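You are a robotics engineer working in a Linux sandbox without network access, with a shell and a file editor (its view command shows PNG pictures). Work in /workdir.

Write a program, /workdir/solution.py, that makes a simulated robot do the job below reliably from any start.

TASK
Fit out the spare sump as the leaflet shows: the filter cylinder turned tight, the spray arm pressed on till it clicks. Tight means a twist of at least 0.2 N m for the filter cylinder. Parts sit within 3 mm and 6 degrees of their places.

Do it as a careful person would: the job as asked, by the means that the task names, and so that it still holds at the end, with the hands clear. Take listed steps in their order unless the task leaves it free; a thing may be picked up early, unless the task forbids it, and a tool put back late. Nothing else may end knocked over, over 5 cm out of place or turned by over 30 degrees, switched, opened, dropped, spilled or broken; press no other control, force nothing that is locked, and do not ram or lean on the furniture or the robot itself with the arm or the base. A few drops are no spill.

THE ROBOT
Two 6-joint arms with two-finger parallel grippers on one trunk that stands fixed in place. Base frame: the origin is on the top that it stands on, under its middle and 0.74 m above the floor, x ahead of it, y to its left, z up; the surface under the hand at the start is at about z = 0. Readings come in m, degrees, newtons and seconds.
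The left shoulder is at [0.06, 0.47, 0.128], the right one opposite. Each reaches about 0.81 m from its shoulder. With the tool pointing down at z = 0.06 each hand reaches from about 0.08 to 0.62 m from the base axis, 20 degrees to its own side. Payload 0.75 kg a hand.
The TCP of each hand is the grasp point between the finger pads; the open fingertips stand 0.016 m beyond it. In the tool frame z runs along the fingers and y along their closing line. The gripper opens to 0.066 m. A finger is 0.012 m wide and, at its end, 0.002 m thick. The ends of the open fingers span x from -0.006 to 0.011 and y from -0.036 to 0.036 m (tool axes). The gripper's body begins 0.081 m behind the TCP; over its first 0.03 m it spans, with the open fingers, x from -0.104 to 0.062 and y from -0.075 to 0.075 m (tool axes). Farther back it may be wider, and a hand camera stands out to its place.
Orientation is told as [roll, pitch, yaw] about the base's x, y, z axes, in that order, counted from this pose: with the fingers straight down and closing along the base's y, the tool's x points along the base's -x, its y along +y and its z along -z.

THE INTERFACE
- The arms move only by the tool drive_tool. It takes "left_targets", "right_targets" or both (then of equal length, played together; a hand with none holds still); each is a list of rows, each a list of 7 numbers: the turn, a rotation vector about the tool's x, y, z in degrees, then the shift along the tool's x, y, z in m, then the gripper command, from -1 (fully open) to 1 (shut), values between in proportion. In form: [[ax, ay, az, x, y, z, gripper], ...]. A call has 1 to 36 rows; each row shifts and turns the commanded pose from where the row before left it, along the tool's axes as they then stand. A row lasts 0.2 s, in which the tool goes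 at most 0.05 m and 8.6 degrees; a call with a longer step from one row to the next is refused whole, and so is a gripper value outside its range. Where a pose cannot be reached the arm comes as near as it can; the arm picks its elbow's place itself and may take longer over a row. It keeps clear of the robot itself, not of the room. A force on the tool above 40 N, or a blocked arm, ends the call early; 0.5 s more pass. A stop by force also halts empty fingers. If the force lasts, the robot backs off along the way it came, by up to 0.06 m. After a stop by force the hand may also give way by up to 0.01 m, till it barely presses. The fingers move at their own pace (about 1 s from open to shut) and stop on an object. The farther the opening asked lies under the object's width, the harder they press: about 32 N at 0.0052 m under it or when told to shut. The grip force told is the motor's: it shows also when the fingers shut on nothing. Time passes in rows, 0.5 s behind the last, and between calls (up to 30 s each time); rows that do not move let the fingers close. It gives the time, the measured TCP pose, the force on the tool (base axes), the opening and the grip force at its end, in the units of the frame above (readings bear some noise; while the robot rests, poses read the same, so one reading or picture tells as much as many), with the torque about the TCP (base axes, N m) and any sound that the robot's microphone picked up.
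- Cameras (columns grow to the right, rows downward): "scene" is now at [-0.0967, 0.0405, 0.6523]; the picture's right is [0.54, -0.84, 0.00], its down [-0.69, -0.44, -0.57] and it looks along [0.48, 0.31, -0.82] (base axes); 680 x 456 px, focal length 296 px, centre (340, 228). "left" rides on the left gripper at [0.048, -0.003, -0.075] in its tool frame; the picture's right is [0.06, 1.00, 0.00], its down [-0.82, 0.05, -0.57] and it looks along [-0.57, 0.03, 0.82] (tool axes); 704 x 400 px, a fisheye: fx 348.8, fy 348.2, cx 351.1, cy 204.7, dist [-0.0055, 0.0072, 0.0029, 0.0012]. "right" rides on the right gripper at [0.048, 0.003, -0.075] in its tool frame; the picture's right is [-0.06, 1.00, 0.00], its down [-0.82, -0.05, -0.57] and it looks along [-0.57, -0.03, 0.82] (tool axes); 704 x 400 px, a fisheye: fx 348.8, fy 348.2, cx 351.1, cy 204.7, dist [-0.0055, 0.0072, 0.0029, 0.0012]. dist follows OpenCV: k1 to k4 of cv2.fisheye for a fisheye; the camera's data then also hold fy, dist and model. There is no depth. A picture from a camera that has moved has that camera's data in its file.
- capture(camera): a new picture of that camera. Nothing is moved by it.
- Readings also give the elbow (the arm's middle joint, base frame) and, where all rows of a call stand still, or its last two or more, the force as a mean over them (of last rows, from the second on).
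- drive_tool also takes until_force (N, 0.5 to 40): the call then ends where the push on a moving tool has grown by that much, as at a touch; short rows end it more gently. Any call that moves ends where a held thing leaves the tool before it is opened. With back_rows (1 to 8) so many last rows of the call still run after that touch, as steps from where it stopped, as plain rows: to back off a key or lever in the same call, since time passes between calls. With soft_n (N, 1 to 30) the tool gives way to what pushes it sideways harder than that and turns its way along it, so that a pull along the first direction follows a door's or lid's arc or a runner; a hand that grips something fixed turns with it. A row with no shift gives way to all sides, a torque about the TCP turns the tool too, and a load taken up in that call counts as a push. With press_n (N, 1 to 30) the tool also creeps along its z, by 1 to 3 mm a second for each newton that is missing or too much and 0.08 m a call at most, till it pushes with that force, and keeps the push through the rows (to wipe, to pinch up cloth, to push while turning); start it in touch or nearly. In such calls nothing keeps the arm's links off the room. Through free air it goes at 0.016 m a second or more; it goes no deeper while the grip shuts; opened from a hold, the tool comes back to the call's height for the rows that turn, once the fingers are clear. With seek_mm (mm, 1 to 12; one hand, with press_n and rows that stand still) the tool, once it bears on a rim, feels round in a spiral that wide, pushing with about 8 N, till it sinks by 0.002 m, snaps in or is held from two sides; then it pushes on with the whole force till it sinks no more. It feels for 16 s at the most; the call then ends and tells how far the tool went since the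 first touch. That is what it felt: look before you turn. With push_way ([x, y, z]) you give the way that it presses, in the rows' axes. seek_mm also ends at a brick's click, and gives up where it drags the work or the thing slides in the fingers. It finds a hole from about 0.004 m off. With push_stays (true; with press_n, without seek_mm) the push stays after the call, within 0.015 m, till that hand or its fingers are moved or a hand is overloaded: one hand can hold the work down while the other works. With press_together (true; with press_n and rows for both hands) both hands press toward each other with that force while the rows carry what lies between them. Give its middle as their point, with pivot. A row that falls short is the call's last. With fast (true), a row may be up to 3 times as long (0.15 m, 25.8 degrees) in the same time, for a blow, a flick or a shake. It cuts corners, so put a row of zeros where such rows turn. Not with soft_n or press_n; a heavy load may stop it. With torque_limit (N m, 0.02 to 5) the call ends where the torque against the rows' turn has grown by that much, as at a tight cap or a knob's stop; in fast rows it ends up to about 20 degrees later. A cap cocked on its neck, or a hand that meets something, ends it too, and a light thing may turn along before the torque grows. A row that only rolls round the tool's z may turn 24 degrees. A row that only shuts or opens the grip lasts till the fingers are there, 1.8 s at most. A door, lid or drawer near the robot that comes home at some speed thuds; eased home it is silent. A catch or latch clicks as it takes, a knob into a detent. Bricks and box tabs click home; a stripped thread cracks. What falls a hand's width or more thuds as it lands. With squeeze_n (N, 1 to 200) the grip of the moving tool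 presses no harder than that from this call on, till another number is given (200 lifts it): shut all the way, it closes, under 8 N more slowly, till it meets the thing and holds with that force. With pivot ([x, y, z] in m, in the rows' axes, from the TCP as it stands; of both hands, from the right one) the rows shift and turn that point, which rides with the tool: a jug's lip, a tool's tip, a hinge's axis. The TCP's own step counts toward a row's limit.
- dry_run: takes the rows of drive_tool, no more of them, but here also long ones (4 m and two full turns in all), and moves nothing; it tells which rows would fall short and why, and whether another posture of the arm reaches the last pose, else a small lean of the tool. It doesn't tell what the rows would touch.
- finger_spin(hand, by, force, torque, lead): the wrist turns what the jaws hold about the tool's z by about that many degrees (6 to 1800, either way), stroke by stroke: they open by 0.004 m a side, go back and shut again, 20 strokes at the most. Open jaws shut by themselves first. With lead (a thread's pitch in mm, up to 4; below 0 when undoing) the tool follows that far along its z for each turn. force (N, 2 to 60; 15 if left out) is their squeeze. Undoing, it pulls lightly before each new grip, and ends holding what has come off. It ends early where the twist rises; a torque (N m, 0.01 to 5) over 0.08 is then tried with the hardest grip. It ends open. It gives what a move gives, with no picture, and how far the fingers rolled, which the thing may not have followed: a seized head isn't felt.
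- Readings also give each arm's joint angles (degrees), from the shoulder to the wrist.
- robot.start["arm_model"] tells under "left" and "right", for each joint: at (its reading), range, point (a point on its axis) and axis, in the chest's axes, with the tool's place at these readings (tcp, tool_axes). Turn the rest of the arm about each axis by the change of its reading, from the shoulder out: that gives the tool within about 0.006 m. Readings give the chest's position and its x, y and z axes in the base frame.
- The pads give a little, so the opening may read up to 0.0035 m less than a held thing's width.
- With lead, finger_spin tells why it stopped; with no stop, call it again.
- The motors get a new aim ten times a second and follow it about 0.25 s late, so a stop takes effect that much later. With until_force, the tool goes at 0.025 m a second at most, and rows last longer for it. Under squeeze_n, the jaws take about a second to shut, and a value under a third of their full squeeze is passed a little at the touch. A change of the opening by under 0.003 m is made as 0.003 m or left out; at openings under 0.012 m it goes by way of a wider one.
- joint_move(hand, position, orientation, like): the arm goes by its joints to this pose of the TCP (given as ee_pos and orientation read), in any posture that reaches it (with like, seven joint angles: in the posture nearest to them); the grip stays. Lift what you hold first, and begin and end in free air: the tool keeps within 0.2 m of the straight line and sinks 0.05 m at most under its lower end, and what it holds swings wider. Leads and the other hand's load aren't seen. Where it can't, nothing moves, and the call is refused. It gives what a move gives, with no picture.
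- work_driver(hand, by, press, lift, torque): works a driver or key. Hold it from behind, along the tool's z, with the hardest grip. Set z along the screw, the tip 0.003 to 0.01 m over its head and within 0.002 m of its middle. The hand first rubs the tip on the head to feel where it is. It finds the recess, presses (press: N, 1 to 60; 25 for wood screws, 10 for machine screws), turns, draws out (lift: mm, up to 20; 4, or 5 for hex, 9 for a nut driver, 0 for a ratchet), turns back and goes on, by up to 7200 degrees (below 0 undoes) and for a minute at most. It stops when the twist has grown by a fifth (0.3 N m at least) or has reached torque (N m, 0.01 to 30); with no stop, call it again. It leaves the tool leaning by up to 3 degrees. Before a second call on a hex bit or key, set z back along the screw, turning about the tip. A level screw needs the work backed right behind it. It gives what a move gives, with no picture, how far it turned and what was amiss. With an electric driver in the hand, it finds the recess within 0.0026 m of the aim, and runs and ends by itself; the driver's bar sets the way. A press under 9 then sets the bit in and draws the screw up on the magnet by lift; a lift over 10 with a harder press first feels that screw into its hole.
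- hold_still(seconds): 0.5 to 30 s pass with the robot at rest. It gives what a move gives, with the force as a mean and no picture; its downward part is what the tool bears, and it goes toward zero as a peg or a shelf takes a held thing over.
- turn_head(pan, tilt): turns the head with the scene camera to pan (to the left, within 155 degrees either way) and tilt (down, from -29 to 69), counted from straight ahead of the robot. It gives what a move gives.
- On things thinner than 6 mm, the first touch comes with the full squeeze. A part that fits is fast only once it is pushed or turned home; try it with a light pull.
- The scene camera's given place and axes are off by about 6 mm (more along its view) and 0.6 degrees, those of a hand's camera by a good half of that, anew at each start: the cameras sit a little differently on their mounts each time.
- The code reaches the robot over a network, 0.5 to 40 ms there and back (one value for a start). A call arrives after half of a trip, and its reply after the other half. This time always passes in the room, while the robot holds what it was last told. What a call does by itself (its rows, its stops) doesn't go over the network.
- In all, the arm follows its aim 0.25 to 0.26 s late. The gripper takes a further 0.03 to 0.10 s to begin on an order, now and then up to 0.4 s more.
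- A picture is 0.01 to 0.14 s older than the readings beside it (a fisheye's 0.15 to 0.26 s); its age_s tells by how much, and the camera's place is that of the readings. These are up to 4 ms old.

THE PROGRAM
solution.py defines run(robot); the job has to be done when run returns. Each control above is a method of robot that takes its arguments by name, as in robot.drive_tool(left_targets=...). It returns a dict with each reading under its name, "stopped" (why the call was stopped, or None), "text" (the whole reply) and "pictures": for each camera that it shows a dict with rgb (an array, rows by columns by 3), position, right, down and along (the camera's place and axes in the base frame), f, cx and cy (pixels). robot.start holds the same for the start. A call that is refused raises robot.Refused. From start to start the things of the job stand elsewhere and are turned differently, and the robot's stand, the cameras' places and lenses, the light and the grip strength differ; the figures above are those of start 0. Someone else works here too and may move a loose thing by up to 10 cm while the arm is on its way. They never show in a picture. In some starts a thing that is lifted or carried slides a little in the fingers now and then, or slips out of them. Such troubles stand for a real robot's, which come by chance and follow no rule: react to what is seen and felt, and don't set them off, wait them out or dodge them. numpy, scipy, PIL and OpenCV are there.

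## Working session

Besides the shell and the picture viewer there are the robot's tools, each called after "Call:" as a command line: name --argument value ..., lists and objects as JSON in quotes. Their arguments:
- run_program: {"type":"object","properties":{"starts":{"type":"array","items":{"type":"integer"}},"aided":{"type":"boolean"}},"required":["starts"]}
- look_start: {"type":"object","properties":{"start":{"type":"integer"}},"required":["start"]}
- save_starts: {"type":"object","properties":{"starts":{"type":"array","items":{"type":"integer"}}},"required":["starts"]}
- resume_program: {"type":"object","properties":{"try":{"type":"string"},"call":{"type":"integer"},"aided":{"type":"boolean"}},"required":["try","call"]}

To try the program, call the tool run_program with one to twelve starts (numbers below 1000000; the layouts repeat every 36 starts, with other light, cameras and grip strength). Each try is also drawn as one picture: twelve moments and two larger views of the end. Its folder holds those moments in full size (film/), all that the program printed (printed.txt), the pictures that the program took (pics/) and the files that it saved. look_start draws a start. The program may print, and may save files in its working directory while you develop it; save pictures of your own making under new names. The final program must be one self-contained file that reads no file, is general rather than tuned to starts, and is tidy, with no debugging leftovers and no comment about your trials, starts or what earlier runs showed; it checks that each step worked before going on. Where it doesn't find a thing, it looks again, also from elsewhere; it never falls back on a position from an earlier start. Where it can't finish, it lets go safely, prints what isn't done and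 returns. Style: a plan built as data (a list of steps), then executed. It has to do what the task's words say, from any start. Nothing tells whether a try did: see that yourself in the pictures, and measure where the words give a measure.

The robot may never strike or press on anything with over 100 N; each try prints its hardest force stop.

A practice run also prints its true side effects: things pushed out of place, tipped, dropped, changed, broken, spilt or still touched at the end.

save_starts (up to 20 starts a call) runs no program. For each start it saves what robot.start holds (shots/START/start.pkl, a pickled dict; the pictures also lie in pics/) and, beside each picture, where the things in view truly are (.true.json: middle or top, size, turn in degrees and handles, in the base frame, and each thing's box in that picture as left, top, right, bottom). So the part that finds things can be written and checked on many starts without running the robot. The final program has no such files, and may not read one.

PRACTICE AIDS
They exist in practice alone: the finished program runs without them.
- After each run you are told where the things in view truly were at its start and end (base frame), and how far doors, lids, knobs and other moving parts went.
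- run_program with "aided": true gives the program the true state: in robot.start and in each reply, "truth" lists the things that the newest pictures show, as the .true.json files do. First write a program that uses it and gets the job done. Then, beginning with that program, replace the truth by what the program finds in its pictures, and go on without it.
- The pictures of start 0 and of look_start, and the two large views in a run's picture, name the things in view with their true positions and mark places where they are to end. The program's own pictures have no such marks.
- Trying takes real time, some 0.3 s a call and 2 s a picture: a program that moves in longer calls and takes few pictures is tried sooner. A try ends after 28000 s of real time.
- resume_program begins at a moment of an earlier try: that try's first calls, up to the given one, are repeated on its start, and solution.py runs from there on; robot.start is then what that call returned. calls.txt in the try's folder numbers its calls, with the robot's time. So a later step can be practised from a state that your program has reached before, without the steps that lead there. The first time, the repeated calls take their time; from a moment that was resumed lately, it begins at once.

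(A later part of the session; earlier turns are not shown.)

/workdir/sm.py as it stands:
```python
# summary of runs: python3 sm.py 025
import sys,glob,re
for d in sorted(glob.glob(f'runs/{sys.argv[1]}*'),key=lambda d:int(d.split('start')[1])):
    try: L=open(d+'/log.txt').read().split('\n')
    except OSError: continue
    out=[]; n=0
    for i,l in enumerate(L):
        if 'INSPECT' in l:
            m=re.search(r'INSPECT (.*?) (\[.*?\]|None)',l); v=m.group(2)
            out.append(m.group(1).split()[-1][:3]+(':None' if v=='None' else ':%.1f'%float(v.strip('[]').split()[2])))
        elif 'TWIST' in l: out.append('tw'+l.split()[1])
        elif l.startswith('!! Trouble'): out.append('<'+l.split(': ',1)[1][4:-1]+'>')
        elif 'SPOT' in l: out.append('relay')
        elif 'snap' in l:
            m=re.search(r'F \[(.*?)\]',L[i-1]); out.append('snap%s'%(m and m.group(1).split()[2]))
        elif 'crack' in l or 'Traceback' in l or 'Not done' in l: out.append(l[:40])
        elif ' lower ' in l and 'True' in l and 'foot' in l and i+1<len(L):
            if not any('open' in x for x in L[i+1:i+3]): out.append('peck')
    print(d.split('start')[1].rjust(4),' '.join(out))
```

Call:
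run_program --starts '[100,101,102,103,104,105,106,107,108,109,110,111]'

```text
start 100: the program ran to its end; ended at 563 s after 365 calls; force stops 0; side effects: none; picture: runs/031_start100/film.png
truly, at the start (base frame, m): flat filter screen middle [0.35, 0.148, 0.011], turned 23.0 degrees; bearing ring middle [0.238, -0.336, 0.006], turned -64.0 degrees; strainer basket middle [0.36, -0.337, 0.028], turned -17.0 degrees; short spray arm middle [0.259, -0.199, 0.013], turned 162.0 degrees; filter cylinder middle [0.471, -0.306, 0.034], turned -82.0 degrees; thumb nut middle [0.26, -0.551, 0.124], turned -90.0 degrees; chrome cover middle [0.385, 0.41, 0.011], turned 90.0 degrees; chrome cover middle [0.465, 0.407, 0.011], turned 90.0 degrees; pump housing middle [0.246, -0.605, 0.111], turned -90.0 degrees; chrome cover middle [0.305, 0.407, 0.011], turned 90.0 degrees; scrap tray middle [0.26, -0.437, 0.013], turned -92.0 degrees; blue handwheel middle [0.406, 0.322, 0.008], turned -90.0 degrees; thumb nut middle [0.26, -0.659, 0.124], turned -90.0 degrees; green handwheel middle [0.32, 0.322, 0.008], turned -56.0 degrees; red handwheel middle [0.492, 0.322, 0.008], turned -73.0 degrees; stem cap middle [0.24, 0.565, 0.008], turned 90.0 degrees
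truly, at the end (base frame, m): flat filter screen middle [0.32, -0.066, 0.083], turned -90.0 degrees; strainer basket middle [0.32, -0.106, 0.083], turned 90.0 degrees; short spray arm middle [0.32, -0.025, 0.141], turned 90.0 degrees; filter cylinder middle [0.32, -0.105, 0.058], turned -96.0 degrees; thumb nut middle [0.26, -0.551, 0.124], turned -90.0 degrees; pump housing middle [0.246, -0.605, 0.111], turned -90.0 degrees; thumb nut middle [0.26, -0.659, 0.124], turned -90.0 degrees; new impeller middle [0.26, -0.605, 0.099], turned -90.0 degrees; stem cap middle [0.24, 0.565, 0.008], turned 90.0 degrees; scrap tray middle [0.26, -0.437, 0.013], turned -92.0 degrees; chrome cover middle [0.305, 0.407, 0.011], turned 90.0 degrees; chrome cover middle [0.385, 0.41, 0.011], turned 90.0 degrees; leaflet middle [0.514, -0.605, 0.133], turned -90.0 degrees; scaled impeller middle [0.245, -0.75, 0.012], turned -70.0 degrees; green handwheel middle [0.32, 0.322, 0.008], turned -56.0 degrees; chrome cover middle [0.465, 0.407, 0.011], turned 90.0 degrees
The sump is fitted out.

start 101: the program ran to its end; ended at 484 s after 316 calls; force stops 0; side effects: none; picture: runs/031_start101/film.png
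truly, at the start (base frame, m): flat filter screen middle [0.35, 0.439, 0.011], turned 53.0 degrees; bearing ring middle [0.21, -0.015, 0.006], turned -32.0 degrees; strainer basket middle [0.415, -0.01, 0.028], turned -178.0 degrees; short spray arm middle [0.362, 0.072, 0.013], turned -4.0 degrees; filter cylinder middle [0.538, -0.036, 0.034], turned -119.0 degrees; thumb nut middle [0.26, -0.359, 0.124], turned -90.0 degrees; pump housing middle [0.246, -0.305, 0.111], turned -90.0 degrees; thumb nut middle [0.26, -0.251, 0.124], turned -90.0 degrees; scaled impeller middle [0.245, -0.45, 0.012], turned -70.0 degrees; leaflet middle [0.514, -0.305, 0.133], turned -90.0 degrees; leaflet middle [0.619, 0.235, 0.133], turned -90.0 degrees
truly, at the end (base frame, m): flat filter screen middle [0.32, 0.235, 0.083], turned -90.0 degrees; strainer basket middle [0.319, 0.195, 0.083], turned 90.0 degrees; short spray arm middle [0.32, 0.275, 0.141], turned -92.0 degrees; filter cylinder middle [0.32, 0.195, 0.058], turned -30.0 degrees; thumb nut middle [0.26, -0.359, 0.124], turned -90.0 degrees; scaled impeller middle [0.245, -0.45, 0.012], turned -70.0 degrees; pump housing middle [0.246, -0.305, 0.111], turned -90.0 degrees; green handwheel middle [0.32, 0.622, 0.008], turned -56.0 degrees; chrome cover middle [0.305, 0.707, 0.011], turned 90.0 degrees; thumb nut middle [0.26, -0.251, 0.124], turned -90.0 degrees; blue handwheel middle [0.406, 0.622, 0.008], turned -90.0 degrees; chrome cover middle [0.385, 0.71, 0.011], turned 90.0 degrees; red handwheel middle [0.492, 0.622, 0.008], turned -73.0 degrees; chrome cover middle [0.465, 0.707, 0.011], turned 90.0 degrees; leaflet middle [0.514, -0.305, 0.133], turned -90.0 degrees; stem cap middle [0.24, 0.865,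 0.008], turned 90.0 degrees
The sump is fitted out.

start 102: the program ran to its end; ended at 577 s after 386 calls; force stops 0; side effects: none; picture: runs/031_start102/film.png
truly, at the start (base frame, m): flat filter screen middle [0.367, 0.163, 0.011], turned -82.0 degrees; bearing ring middle [0.469, -0.167, 0.006], turned -162.0 degrees; strainer basket middle [0.608, -0.331, 0.028], turned 156.0 degrees; short spray arm middle [0.218, -0.223, 0.013], turned -37.0 degrees; filter cylinder middle [0.424, -0.337, 0.034], turned 119.0 degrees; chrome cover middle [0.385, 0.41, 0.011], turned 90.0 degrees; chrome cover middle [0.465, 0.407, 0.011], turned 90.0 degrees; chrome cover middle [0.305, 0.407, 0.011], turned 90.0 degrees; thumb nut middle [0.26, -0.551, 0.124], turned -90.0 degrees; blue handwheel middle [0.406, 0.322, 0.008], turned -90.0 degrees; scrap tray middle [0.26, -0.437, 0.013], turned -92.0 degrees; green handwheel middle [0.32, 0.322, 0.008], turned -56.0 degrees; red handwheel middle [0.492, 0.322, 0.008], turned -73.0 degrees; stem cap middle [0.24, 0.565, 0.008], turned 90.0 degrees; leaflet middle [0.619, 0.625, 0.133], turned -90.0 degrees; pump housing middle [0.246, -0.605, 0.111], turned -90.0 degrees
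truly, at the end (base frame, m): flat filter screen middle [0.32, -0.065, 0.083], turned -91.0 degrees; strainer basket middle [0.319, -0.105, 0.083], turned -91.0 degrees; short spray arm middle [0.32, -0.025, 0.141], turned -92.0 degrees; filter cylinder middle [0.32, -0.105, 0.058], turned 105.0 degrees; thumb nut middle [0.26, -0.551, 0.124], turned -90.0 degrees; pump housing middle [0.246, -0.605, 0.111], turned -90.0 degrees; thumb nut middle [0.26, -0.659, 0.124], turned -90.0 degrees; new impeller middle [0.26, -0.605, 0.099], turned -90.0 degrees; stem cap middle [0.24, 0.565, 0.008], turned 90.0 degrees; scrap tray middle [0.26, -0.437, 0.013], turned -92.0 degrees; chrome cover middle [0.305, 0.407, 0.011], turned 90.0 degrees; leaflet middle [0.514, -0.605, 0.133], turned -90.0 degrees; chrome cover middle [0.385, 0.41, 0.011], turned 90.0 degrees; scaled impeller middle [0.245, -0.75, 0.012], turned -70.0 degrees; green handwheel middle [0.32, 0.322, 0.008], turned -56.0 degrees; chrome cover middle [0.465, 0.407, 0.011], turned 90.0 degrees
The sump is fitted out.

start 103: the program ran to its end; ended at 532 s after 343 calls; force stops 0; side effects: none; picture: runs/031_start103/film.png
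truly, at the start (base frame, m): flat filter screen middle [0.386, 0.432, 0.011], turned 66.0 degrees; bearing ring middle [0.345, -0.012, 0.006], turned 37.0 degrees; strainer basket middle [0.529, -0.036, 0.028], turned -156.0 degrees; short spray arm middle [0.36, 0.077, 0.013], turned -1.0 degrees; filter cylinder middle [0.426, -0.022, 0.034], turned -92.0 degrees; thumb nut middle [0.26, -0.251, 0.124], turned -90.0 degrees; scrap tray middle [0.26, -0.137, 0.013], turned -92.0 degrees; pump housing middle [0.246, -0.305, 0.111], turned -90.0 degrees; leaflet middle [0.619, 0.235, 0.133], turned -90.0 degrees; thumb nut middle [0.26, -0.359, 0.124], turned -90.0 degrees; blue handwheel middle [0.406, 0.622, 0.008], turned -90.0 degrees; green handwheel middle [0.32, 0.622, 0.008], turned -56.0 degrees; red handwheel middle [0.492, 0.622, 0.008], turned -73.0 degrees; leaflet middle [0.514, -0.305, 0.133], turned -90.0 degrees; chrome cover middle [0.385, 0.71, 0.011], turned 90.0 degrees; chrome cover middle [0.465, 0.707, 0.011], turned 90.0 degrees
truly, at the end (base frame, m): flat filter screen middle [0.32, 0.235, 0.083], turned -90.0 degrees; strainer basket middle [0.321, 0.194, 0.083], turned 90.0 degrees; short spray arm middle [0.32, 0.275, 0.141], turned -90.0 degrees; filter cylinder middle [0.32, 0.195, 0.058], turned -167.0 degrees; thumb nut middle [0.26, -0.359, 0.124], turned -90.0 degrees; scaled impeller middle [0.245, -0.45, 0.012], turned -70.0 degrees; pump housing middle [0.246, -0.305, 0.111], turned -90.0 degrees; green handwheel middle [0.32, 0.622, 0.008], turned -56.0 degrees; thumb nut middle [0.26, -0.251, 0.124], turned -90.0 degrees; chrome cover middle [0.305, 0.707, 0.011], turned 90.0 degrees; blue handwheel middle [0.406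, 0.622, 0.008], turned -90.0 degrees; chrome cover middle [0.385, 0.71, 0.011], turned 90.0 degrees; red handwheel middle [0.492, 0.622, 0.008], turned -73.0 degrees; chrome cover middle [0.465, 0.707, 0.011], turned 90.0 degrees; leaflet middle [0.514, -0.305, 0.133], turned -90.0 degrees; stem cap middle [0.24, 0.865, 0.008], turned 90.0 degrees
The sump is fitted out.

start 104: the program ran to its end; ended at 630 s after 391 calls; force stops 0; side effects: none; picture: runs/031_start104/film.png
truly, at the start (base frame, m): flat filter screen middle [0.372, 0.136, 0.011], turned 78.0 degrees; bearing ring middle [0.449, -0.336, 0.006], turned 31.0 degrees; strainer basket middle [0.608, -0.338, 0.028], turned 151.0 degrees; short spray arm middle [0.247, -0.23, 0.013], turned 0.0 degrees; filter cylinder middle [0.337, -0.318, 0.034], turned 170.0 degrees; thumb nut middle [0.26, -0.551, 0.124], turned -90.0 degrees; chrome cover middle [0.385, 0.41, 0.011], turned 90.0 degrees; chrome cover middle [0.465, 0.407, 0.011], turned 90.0 degrees; chrome cover middle [0.305, 0.407, 0.011], turned 90.0 degrees; pump housing middle [0.246, -0.605, 0.111], turned -90.0 degrees; scrap tray middle [0.26, -0.437, 0.013], turned -92.0 degrees; blue handwheel middle [0.406, 0.322, 0.008], turned -90.0 degrees; green handwheel middle [0.32, 0.322, 0.008], turned -56.0 degrees; thumb nut middle [0.26, -0.659, 0.124], turned -90.0 degrees; red handwheel middle [0.492, 0.322, 0.008], turned -73.0 degrees; leaflet middle [0.514, -0.605, 0.133], turned -90.0 degrees
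truly, at the end (base frame, m): flat filter screen middle [0.32, -0.065, 0.083], turned -90.0 degrees; strainer basket middle [0.321, -0.105, 0.083], turned -89.0 degrees; short spray arm middle [0.32, -0.025, 0.141], turned 90.0 degrees; filter cylinder middle [0.32, -0.105, 0.058], turned -174.0 degrees; thumb nut middle [0.26, -0.551, 0.124], turned -90.0 degrees; pump housing middle [0.246, -0.605, 0.111], turned -90.0 degrees; thumb nut middle [0.26, -0.659, 0.124], turned -90.0 degrees; new impeller middle [0.26, -0.605, 0.099], turned -90.0 degrees; stem cap middle [0.24, 0.565, 0.008], turned 90.0 degrees; scrap tray middle [0.26, -0.437, 0.013], turned -92.0 degrees; chrome cover middle [0.305, 0.407, 0.011], turned 90.0 degrees; leaflet middle [0.491, -0.629, 0.133], turned -85.0 degrees; chrome cover middle [0.385, 0.41, 0.011], turned 90.0 degrees; scaled impeller middle [0.245, -0.75, 0.012], turned -70.0 degrees; green handwheel middle [0.32, 0.322, 0.008], turned -56.0 degrees; chrome cover middle [0.465, 0.407, 0.011], turned 90.0 degrees
Trouble as I try to lay the flat filter screen into the sump: the flat filter screen isn't where it was.
Trouble as I try to set the strainer basket into the cylinder: the right hand doesn't get where it is sent.
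Trouble as I try to set the strainer basket into the cylinder: the right hand doesn't get where it is sent.
The sump is fitted out.

start 105: the program ran to its end; ended at 587 s after 356 calls; force stops 0; side effects: none; picture: runs/031_start105/film.png
truly, at the start (base frame, m): flat filter screen middle [0.297, 0.179, 0.011], turned 92.0 degrees; bearing ring middle [0.183, -0.191, 0.006], turned 92.0 degrees; strainer basket middle [0.454, -0.313, 0.028], turned 157.0 degrees; short spray arm middle [0.36, -0.223, 0.013], turned -1.0 degrees; filter cylinder middle [0.117, -0.179, 0.034], turned -93.0 degrees; thumb nut middle [0.26, -0.551, 0.124], turned -90.0 degrees; chrome cover middle [0.385, 0.41, 0.011], turned 90.0 degrees; chrome cover middle [0.465, 0.407, 0.011], turned 90.0 degrees; chrome cover middle [0.305, 0.407, 0.011], turned 90.0 degrees; scrap tray middle [0.26, -0.437, 0.013], turned -92.0 degrees; blue handwheel middle [0.406, 0.322, 0.008], turned -90.0 degrees; green handwheel middle [0.32, 0.322, 0.008], turned -56.0 degrees; red handwheel middle [0.492, 0.322, 0.008], turned -73.0 degrees; stem cap middle [0.24, 0.565, 0.008], turned 90.0 degrees; pump housing middle [0.246, -0.605, 0.111], turned -90.0 degrees; leaflet middle [0.618, 0.625, 0.133], turned -90.0 degrees
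truly, at the end (base frame, m): flat filter screen middle [0.321, -0.065, 0.083], turned -90.0 degrees; strainer basket middle [0.319, -0.104, 0.083], turned -91.0 degrees; short spray arm middle [0.32, -0.025, 0.141], turned -90.0 degrees; filter cylinder middle [0.32, -0.105, 0.058], turned -2.0 degrees; thumb nut middle [0.26, -0.551, 0.124], turned -90.0 degrees; pump housing middle [0.246, -0.605, 0.111], turned -90.0 degrees; thumb nut middle [0.26, -0.659, 0.124], turned -90.0 degrees; new impeller middle [0.26, -0.605, 0.099], turned -90.0 degrees; stem cap middle [0.24, 0.565, 0.008], turned 90.0 degrees; scrap tray middle [0.26, -0.437, 0.013], turned -92.0 degrees; chrome cover middle [0.305, 0.407, 0.011], turned 90.0 degrees; leaflet middle [0.514, -0.605, 0.133], turned -90.0 degrees; chrome cover middle [0.385, 0.41, 0.011], turned 90.0 degrees; scaled impeller middle [0.245, -0.75, 0.012], turned -70.0 degrees; green handwheel middle [0.32, 0.322, 0.008], turned -56.0 degrees; chrome cover middle [0.465, 0.407, 0.011], turned 90.0 degrees
The sump is fitted out.

start 106: the program ran to its end; ended at 631 s after 376 calls; force stops 0; side effects: none; picture: runs/031_start106/film.png
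truly, at the start (base frame, m): flat filter screen middle [0.336, 0.431, 0.011], turned 34.0 degrees; bearing ring middle [0.153, 0.041, 0.006], turned 131.0 degrees; strainer basket middle [0.365, -0.069, 0.028], turned 16.0 degrees; short spray arm middle [0.351, 0.08, 0.013], turned 0.0 degrees; filter cylinder middle [0.506, -0.028, 0.034], turned -110.0 degrees; thumb nut middle [0.26, -0.359, 0.124], turned -90.0 degrees; pump housing middle [0.246, -0.305, 0.111], turned -90.0 degrees; thumb nut middle [0.26, -0.251, 0.124], turned -90.0 degrees; scaled impeller middle [0.245, -0.45, 0.012], turned -70.0 degrees; leaflet middle [0.514, -0.305, 0.133], turned -90.0 degrees; leaflet middle [0.616, 0.251, 0.133], turned -90.0 degrees
truly, at the end (base frame, m): flat filter screen middle [0.32, 0.234, 0.083], turned -90.0 degrees; strainer basket middle [0.321, 0.195, 0.083], turned -90.0 degrees; short spray arm middle [0.32, 0.275, 0.141], turned -92.0 degrees; filter cylinder middle [0.32, 0.195, 0.058], turned -21.0 degrees; thumb nut middle [0.26, -0.359, 0.124], turned -90.0 degrees; scaled impeller middle [0.245, -0.45, 0.012], turned -70.0 degrees; pump housing middle [0.246, -0.305, 0.111], turned -90.0 degrees; green handwheel middle [0.32, 0.622, 0.008], turned -56.0 degrees; chrome cover middle [0.305, 0.707, 0.011], turned 90.0 degrees; thumb nut middle [0.26, -0.251, 0.124], turned -90.0 degrees; blue handwheel middle [0.406, 0.622, 0.008], turned -90.0 degrees; chrome cover middle [0.385, 0.71, 0.011], turned 90.0 degrees; red handwheel middle [0.492, 0.622, 0.008], turned -73.0 degrees; chrome cover middle [0.465, 0.707, 0.011], turned 90.0 degrees; leaflet middle [0.514, -0.305, 0.133], turned -90.0 degrees; stem cap middle [0.24, 0.865, 0.008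], turned 90.0 degrees
Trouble as I try to lay the flat filter screen into the sump: the flat filter screen slipped out of the fingers.
Trouble as I try to lay the flat filter screen into the sump: the flat filter screen slipped out of the fingers.
The sump is fitted out.

start 107: the program ran to its end; ended at 570 s after 365 calls; force stops 0; side effects: none; picture: runs/031_start107/film.png
truly, at the start (base frame, m): flat filter screen middle [0.228, 0.144, 0.011], turned 103.0 degrees; bearing ring middle [0.23, -0.275, 0.006], turned 99.0 degrees; strainer basket middle [0.37, -0.335, 0.028], turned -25.0 degrees; short spray arm middle [0.319, -0.201, 0.013], turned 1.0 degrees; filter cylinder middle [0.124, -0.301, 0.034], turned 179.0 degrees; thumb nut middle [0.26, -0.551, 0.124], turned -90.0 degrees; pump housing middle [0.246, -0.605, 0.111], turned -90.0 degrees; scrap tray middle [0.26, -0.437, 0.013], turned -92.0 degrees; thumb nut middle [0.26, -0.659, 0.124], turned -90.0 degrees; chrome cover middle [0.305, 0.407, 0.011], turned 90.0 degrees; chrome cover middle [0.385, 0.41, 0.011], turned 90.0 degrees; stem cap middle [0.24, 0.565, 0.008], turned 90.0 degrees; green handwheel middle [0.32, 0.322, 0.008], turned -56.0 degrees; chrome cover middle [0.465, 0.407, 0.011], turned 90.0 degrees; blue handwheel middle [0.406, 0.322, 0.008], turned -90.0 degrees; leaflet middle [0.514, -0.605, 0.133], turned -90.0 degrees
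truly, at the end (base frame, m): flat filter screen middle [0.32, -0.065, 0.083], turned -90.0 degrees; strainer basket middle [0.321, -0.105, 0.083], turned -90.0 degrees; short spray arm middle [0.32, -0.025, 0.141], turned -90.0 degrees; filter cylinder middle [0.32, -0.105, 0.058], turned -1.0 degrees; thumb nut middle [0.26, -0.551, 0.124], turned -90.0 degrees; pump housing middle [0.246, -0.605, 0.111], turned -90.0 degrees; thumb nut middle [0.26, -0.659, 0.124], turned -90.0 degrees; new impeller middle [0.26, -0.605, 0.099], turned -90.0 degrees; stem cap middle [0.24, 0.565, 0.008], turned 90.0 degrees; scrap tray middle [0.26, -0.437, 0.013], turned -92.0 degrees; chrome cover middle [0.305, 0.407, 0.011], turned 90.0 degrees; leaflet middle [0.514, -0.605, 0.133], turned -90.0 degrees; chrome cover middle [0.385, 0.41, 0.011], turned 90.0 degrees; scaled impeller middle [0.245, -0.75, 0.012], turned -70.0 degrees; green handwheel middle [0.32, 0.322, 0.008], turned -56.0 degrees; chrome cover middle [0.465, 0.407, 0.011], turned 90.0 degrees
The sump is fitted out.

start 108: the program ran to its end; ended at 735 s after 536 calls; force stops 0; side effects: none; picture: runs/031_start108/film.png
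truly, at the start (base frame, m): flat filter screen middle [0.365, 0.446, 0.011], turned -46.0 degrees; bearing ring middle [0.476, 0.162, 0.006], turned 89.0 degrees; strainer basket middle [0.378, -0.022, 0.028], turned -45.0 degrees; short spray arm middle [0.37, 0.083, 0.013], turned 2.0 degrees; filter cylinder middle [0.479, -0.026, 0.034], turned 173.0 degrees; thumb nut middle [0.26, -0.251, 0.124], turned -90.0 degrees; scrap tray middle [0.26, -0.137, 0.013], turned -92.0 degrees; pump housing middle [0.246, -0.305, 0.111], turned -90.0 degrees; thumb nut middle [0.26, -0.359, 0.124], turned -90.0 degrees; leaflet middle [0.619, 0.235, 0.133], turned -90.0 degrees; green handwheel middle [0.32, 0.622, 0.008], turned -56.0 degrees; blue handwheel middle [0.406, 0.622, 0.008], turned -90.0 degrees; leaflet middle [0.514, -0.305, 0.133], turned -90.0 degrees; red handwheel middle [0.492, 0.622, 0.008], turned -73.0 degrees
truly, at the end (base frame, m): flat filter screen middle [0.321, 0.235, 0.083], turned -90.0 degrees; strainer basket middle [0.319, 0.195, 0.083], turned -90.0 degrees; short spray arm middle [0.32, 0.275, 0.141], turned 90.0 degrees; filter cylinder middle [0.32, 0.195, 0.058], turned -57.0 degrees; thumb nut middle [0.26, -0.359, 0.124], turned -90.0 degrees; scaled impeller middle [0.245, -0.45, 0.012], turned -70.0 degrees; pump housing middle [0.246, -0.305, 0.111], turned -90.0 degrees; green handwheel middle [0.32, 0.622, 0.008], turned -56.0 degrees; thumb nut middle [0.26, -0.251, 0.124], turned -90.0 degrees; chrome cover middle [0.305, 0.707, 0.011], turned 90.0 degrees; blue handwheel middle [0.406, 0.622, 0.008], turned -90.0 degrees; chrome cover middle [0.385, 0.71, 0.011], turned 90.0 degrees; red handwheel middle [0.492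, 0.622, 0.008], turned -73.0 degrees; chrome cover middle [0.465, 0.707, 0.011], turned 90.0 degrees; leaflet middle [0.514, -0.305, 0.133], turned -90.0 degrees; stem cap middle [0.24, 0.865, 0.008], turned 90.0 degrees
Trouble as I try to set the filter cylinder into the bore: the filter cylinder isn't where it was.
Trouble as I try to set the strainer basket into the cylinder: the strainer basket doesn't go in.
The sump is fitted out.

start 109: the program ran to its end; ended at 565 s after 343 calls; force stops 0; side effects: none; picture: runs/031_start109/film.png
truly, at the start (base frame, m): flat filter screen middle [0.282, 0.163, 0.011], turned 165.0 degrees; bearing ring middle [0.411, -0.322, 0.006], turned 38.0 degrees; strainer basket middle [0.122, -0.317, 0.028], turned 25.0 degrees; short spray arm middle [0.228, -0.214, 0.013], turned -3.0 degrees; filter cylinder middle [0.448, -0.149, 0.034], turned -44.0 degrees; thumb nut middle [0.26, -0.551, 0.124], turned -90.0 degrees; pump housing middle [0.246, -0.605, 0.111], turned -90.0 degrees; thumb nut middle [0.26, -0.659, 0.124], turned -90.0 degrees; chrome cover middle [0.385, 0.41, 0.011], turned 90.0 degrees; chrome cover middle [0.465, 0.407, 0.011], turned 90.0 degrees; scrap tray middle [0.26, -0.437, 0.013], turned -92.0 degrees; chrome cover middle [0.305, 0.407, 0.011], turned 90.0 degrees; blue handwheel middle [0.406, 0.322, 0.008], turned -90.0 degrees; green handwheel middle [0.32, 0.322, 0.008], turned -56.0 degrees; leaflet middle [0.514, -0.605, 0.133], turned -90.0 degrees; red handwheel middle [0.492, 0.322, 0.008], turned -73.0 degrees
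truly, at the end (base frame, m): flat filter screen middle [0.32, -0.065, 0.083], turned -89.0 degrees; strainer basket middle [0.319, -0.106, 0.083], turned -91.0 degrees; short spray arm middle [0.32, -0.025, 0.141], turned 91.0 degrees; filter cylinder middle [0.32, -0.105, 0.058], turned 77.0 degrees; thumb nut middle [0.26, -0.551, 0.124], turned -90.0 degrees; pump housing middle [0.246, -0.605, 0.111], turned -90.0 degrees; thumb nut middle [0.26, -0.659, 0.124], turned -90.0 degrees; new impeller middle [0.26, -0.605, 0.099], turned -90.0 degrees; stem cap middle [0.24, 0.565, 0.008], turned 90.0 degrees; scrap tray middle [0.26, -0.437, 0.013], turned -92.0 degrees; chrome cover middle [0.305, 0.407, 0.011], turned 90.0 degrees; leaflet middle [0.514, -0.605, 0.133], turned -90.0 degrees; chrome cover middle [0.385, 0.41, 0.011], turned 90.0 degrees; scaled impeller middle [0.245, -0.75, 0.012], turned -70.0 degrees; green handwheel middle [0.32, 0.322, 0.008], turned -56.0 degrees; chrome cover middle [0.465, 0.407, 0.011], turned 90.0 degrees
The sump is fitted out.

start 110: the program ran to its end; ended at 495 s after 317 calls; force stops 0; side effects: none; picture: runs/031_start110/film.png
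truly, at the start (base frame, m): flat filter screen middle [0.289, 0.066, 0.011], turned 171.0 degrees; bearing ring middle [0.275, -0.395, 0.006], turned -15.0 degrees; strainer basket middle [0.365, -0.492, 0.028], turned -73.0 degrees; short spray arm middle [0.36, -0.323, 0.013], turned -1.0 degrees; filter cylinder middle [0.45, -0.415, 0.034], turned -75.0 degrees; thumb nut middle [0.26, -0.651, 0.124], turned -90.0 degrees; leaflet middle [0.618, 0.525, 0.133], turned -90.0 degrees; scrap tray middle [0.26, -0.537, 0.013], turned -92.0 degrees; chrome cover middle [0.385, 0.31, 0.011], turned 90.0 degrees; stem cap middle [0.24, 0.465, 0.008], turned 90.0 degrees; chrome cover middle [0.465, 0.307, 0.011], turned 90.0 degrees; chrome cover middle [0.305, 0.307, 0.011], turned 90.0 degrees; pump housing middle [0.247, -0.705, 0.111], turned -90.0 degrees; blue handwheel middle [0.406, 0.222, 0.008], turned -90.0 degrees; green handwheel middle [0.32, 0.222, 0.008], turned -56.0 degrees; red handwheel middle [0.492, 0.222, 0.008], turned -73.0 degrees
truly, at the end (base frame, m): flat filter screen middle [0.321, -0.165, 0.083], turned -90.0 degrees; strainer basket middle [0.32, -0.205, 0.083], turned -90.0 degrees; short spray arm middle [0.32, -0.125, 0.141], turned 90.0 degrees; filter cylinder middle [0.32, -0.205, 0.058], turned -119.0 degrees; thumb nut middle [0.26, -0.651, 0.124], turned -90.0 degrees; pump housing middle [0.247, -0.705, 0.111], turned -90.0 degrees; thumb nut middle [0.26, -0.759, 0.124], turned -90.0 degrees; scrap tray middle [0.26, -0.537, 0.013], turned -92.0 degrees; stem cap middle [0.24, 0.465, 0.008], turned 90.0 degrees; leaflet middle [0.514, -0.705, 0.133], turned -90.0 degrees; chrome cover middle [0.305, 0.307, 0.011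], turned 90.0 degrees; chrome cover middle [0.385, 0.31, 0.011], turned 90.0 degrees; scaled impeller middle [0.245, -0.85, 0.012], turned -70.0 degrees; leaflet middle [0.618, 0.525, 0.133], turned -90.0 degrees; chrome cover middle [0.465, 0.307, 0.011], turned 90.0 degrees; green handwheel middle [0.32, 0.222, 0.008], turned -56.0 degrees
The sump is fitted out.

start 111: the program ran to its end; ended at 558 s after 351 calls; force stops 0; side effects: none; picture: runs/031_start111/film.png
truly, at the start (base frame, m): flat filter screen middle [0.372, 0.447, 0.011], turned 175.0 degrees; bearing ring middle [0.355, -0.15, 0.006], turned -166.0 degrees; strainer basket middle [0.339, -0.016, 0.028], turned 159.0 degrees; short spray arm middle [0.322, 0.076, 0.013], turned 4.0 degrees; filter cylinder middle [0.428, -0.01, 0.034], turned -87.0 degrees; thumb nut middle [0.26, -0.359, 0.124], turned -90.0 degrees; pump housing middle [0.246, -0.305, 0.111], turned -90.0 degrees; thumb nut middle [0.26, -0.251, 0.124], turned -90.0 degrees; scaled impeller middle [0.245, -0.45, 0.012], turned -70.0 degrees; leaflet middle [0.613, 0.209, 0.133], turned -90.0 degrees; leaflet middle [0.514, -0.305, 0.133], turned -90.0 degrees; green handwheel middle [0.32, 0.622, 0.008], turned -56.0 degrees
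truly, at the end (base frame, m): flat filter screen middle [0.32, 0.235, 0.083], turned -90.0 degrees; strainer basket middle [0.32, 0.194, 0.083], turned -90.0 degrees; short spray arm middle [0.32, 0.275, 0.141], turned 90.0 degrees; filter cylinder middle [0.32, 0.195, 0.058], turned -162.0 degrees; thumb nut middle [0.26, -0.359, 0.124], turned -90.0 degrees; scaled impeller middle [0.245, -0.45, 0.012], turned -70.0 degrees; pump housing middle [0.246, -0.305, 0.111], turned -90.0 degrees; green handwheel middle [0.32, 0.622, 0.008], turned -56.0 degrees; thumb nut middle [0.26, -0.251, 0.124], turned -90.0 degrees; chrome cover middle [0.305, 0.707, 0.011], turned 90.0 degrees; blue handwheel middle [0.406, 0.622, 0.008], turned -90.0 degrees; chrome cover middle [0.385, 0.71, 0.011], turned 90.0 degrees; red handwheel middle [0.492, 0.622, 0.008], turned -73.0 degrees; chrome cover middle [0.465, 0.707, 0.011], turned 90.0 degrees; leaflet middle [0.514, -0.305, 0.133], turned -90.0 degrees; stem cap middle [0.24, 0.865, 0.008], turned 90.0 degrees
Trouble as I try to lay the flat filter screen into the sump: the flat filter screen slipped out of the fingers.
The sump is fitted out.
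```

```bash
cd /workdir && cp -r src src_031 && ls src && wc -l src/*.py && python3 sm.py 031
```

```text
a_head.py
b_shapes.py
c_vision.py
d_kin.py
e_arm.py
f_survey.py
g_plan.py
h_job.py
  144 src/a_head.py
  292 src/b_shapes.py
  191 src/c_vision.py
   65 src/d_kin.py
  269 src/e_arm.py
  162 src/f_survey.py
  249 src/g_plan.py
  425 src/h_job.py
 1797 total
 100 relay scr:72.4 cyl:26.4 twNone tw95 tw3 cyl:23.6 bas:55.0 peck rin:116.8 arm:128.1 snap19.7 arm:127.0
 101 scr:73.3 relay cyl:26.1 twNone tw97 tw0 cyl:23.1 bas:55.4 rin:116.7 arm:128.0 snap25.8 arm:126.8
 102 relay scr:73.3 cyl:26.3 twNone tw75 tw1 cyl:23.6 relay bas:54.9 rin:117.2 arm:128.1 snap29.3 arm:126.9
 103 scr:74.5 cyl:26.3 twNone tw78 tw1 cyl:23.4 relay bas:55.1 rin:116.3 arm:128.0 snap23.7 arm:126.8
 104 <flat filter screen isn't where it was> relay scr:73.8 cyl:26.3 twNone tw81 tw0 cyl:23.5 <right hand doesn't get where it is sent> <right hand doesn't get where it is sent> bas:55.2 rin:116.6 arm:128.1 snap29. arm:126.8
 105 relay scr:71.8 cyl:26.5 twNone tw90 tw2 cyl:23.4 bas:55.2 rin:117.1 arm:127.9 snap24.5 arm:126.8
 106 <flat filter screen slipped out of the fingers> <flat filter screen slipped out of the fingers> scr:72.6 relay cyl:26.2 twNone tw93 tw4 cyl:23.0 bas:56.0 rin:116.5 arm:128.0 snap23.7 arm:126.8
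 107 relay peck scr:74.0 cyl:26.3 twNone tw77 tw1 cyl:23.2 bas:55.0 rin:116.7 arm:128.6 snap19. arm:127.0
 108 scr:73.4 <filter cylinder isn't where it was> relay cyl:25.9 twNone tw76 tw1 cyl:23.2 peck peck peck peck peck peck peck peck peck peck peck peck peck peck <strainer basket doesn't go in> relay bas:55.3 rin:116.5 arm:128.2 snap25.9 arm:126.9
 109 relay scr:72.7 cyl:26.2 twNone tw78 tw0 cyl:23.2 bas:55.0 rin:118.4 rin:116.7 arm:128.4 snap19.3 arm:126.9
 110 scr:73.7 cyl:26.3 twNone tw89 tw0 cyl:23.5 bas:55.3 rin:117.1 arm:127.9 snap30.1 arm:126.8
 111 <flat filter screen slipped out of the fingers> scr:72.9 cyl:26.0 twNone tw78 tw0 cyl:23.3 bas:55.6 relay rin:116.7 arm:128.1 snap16.9 arm:127.2
```

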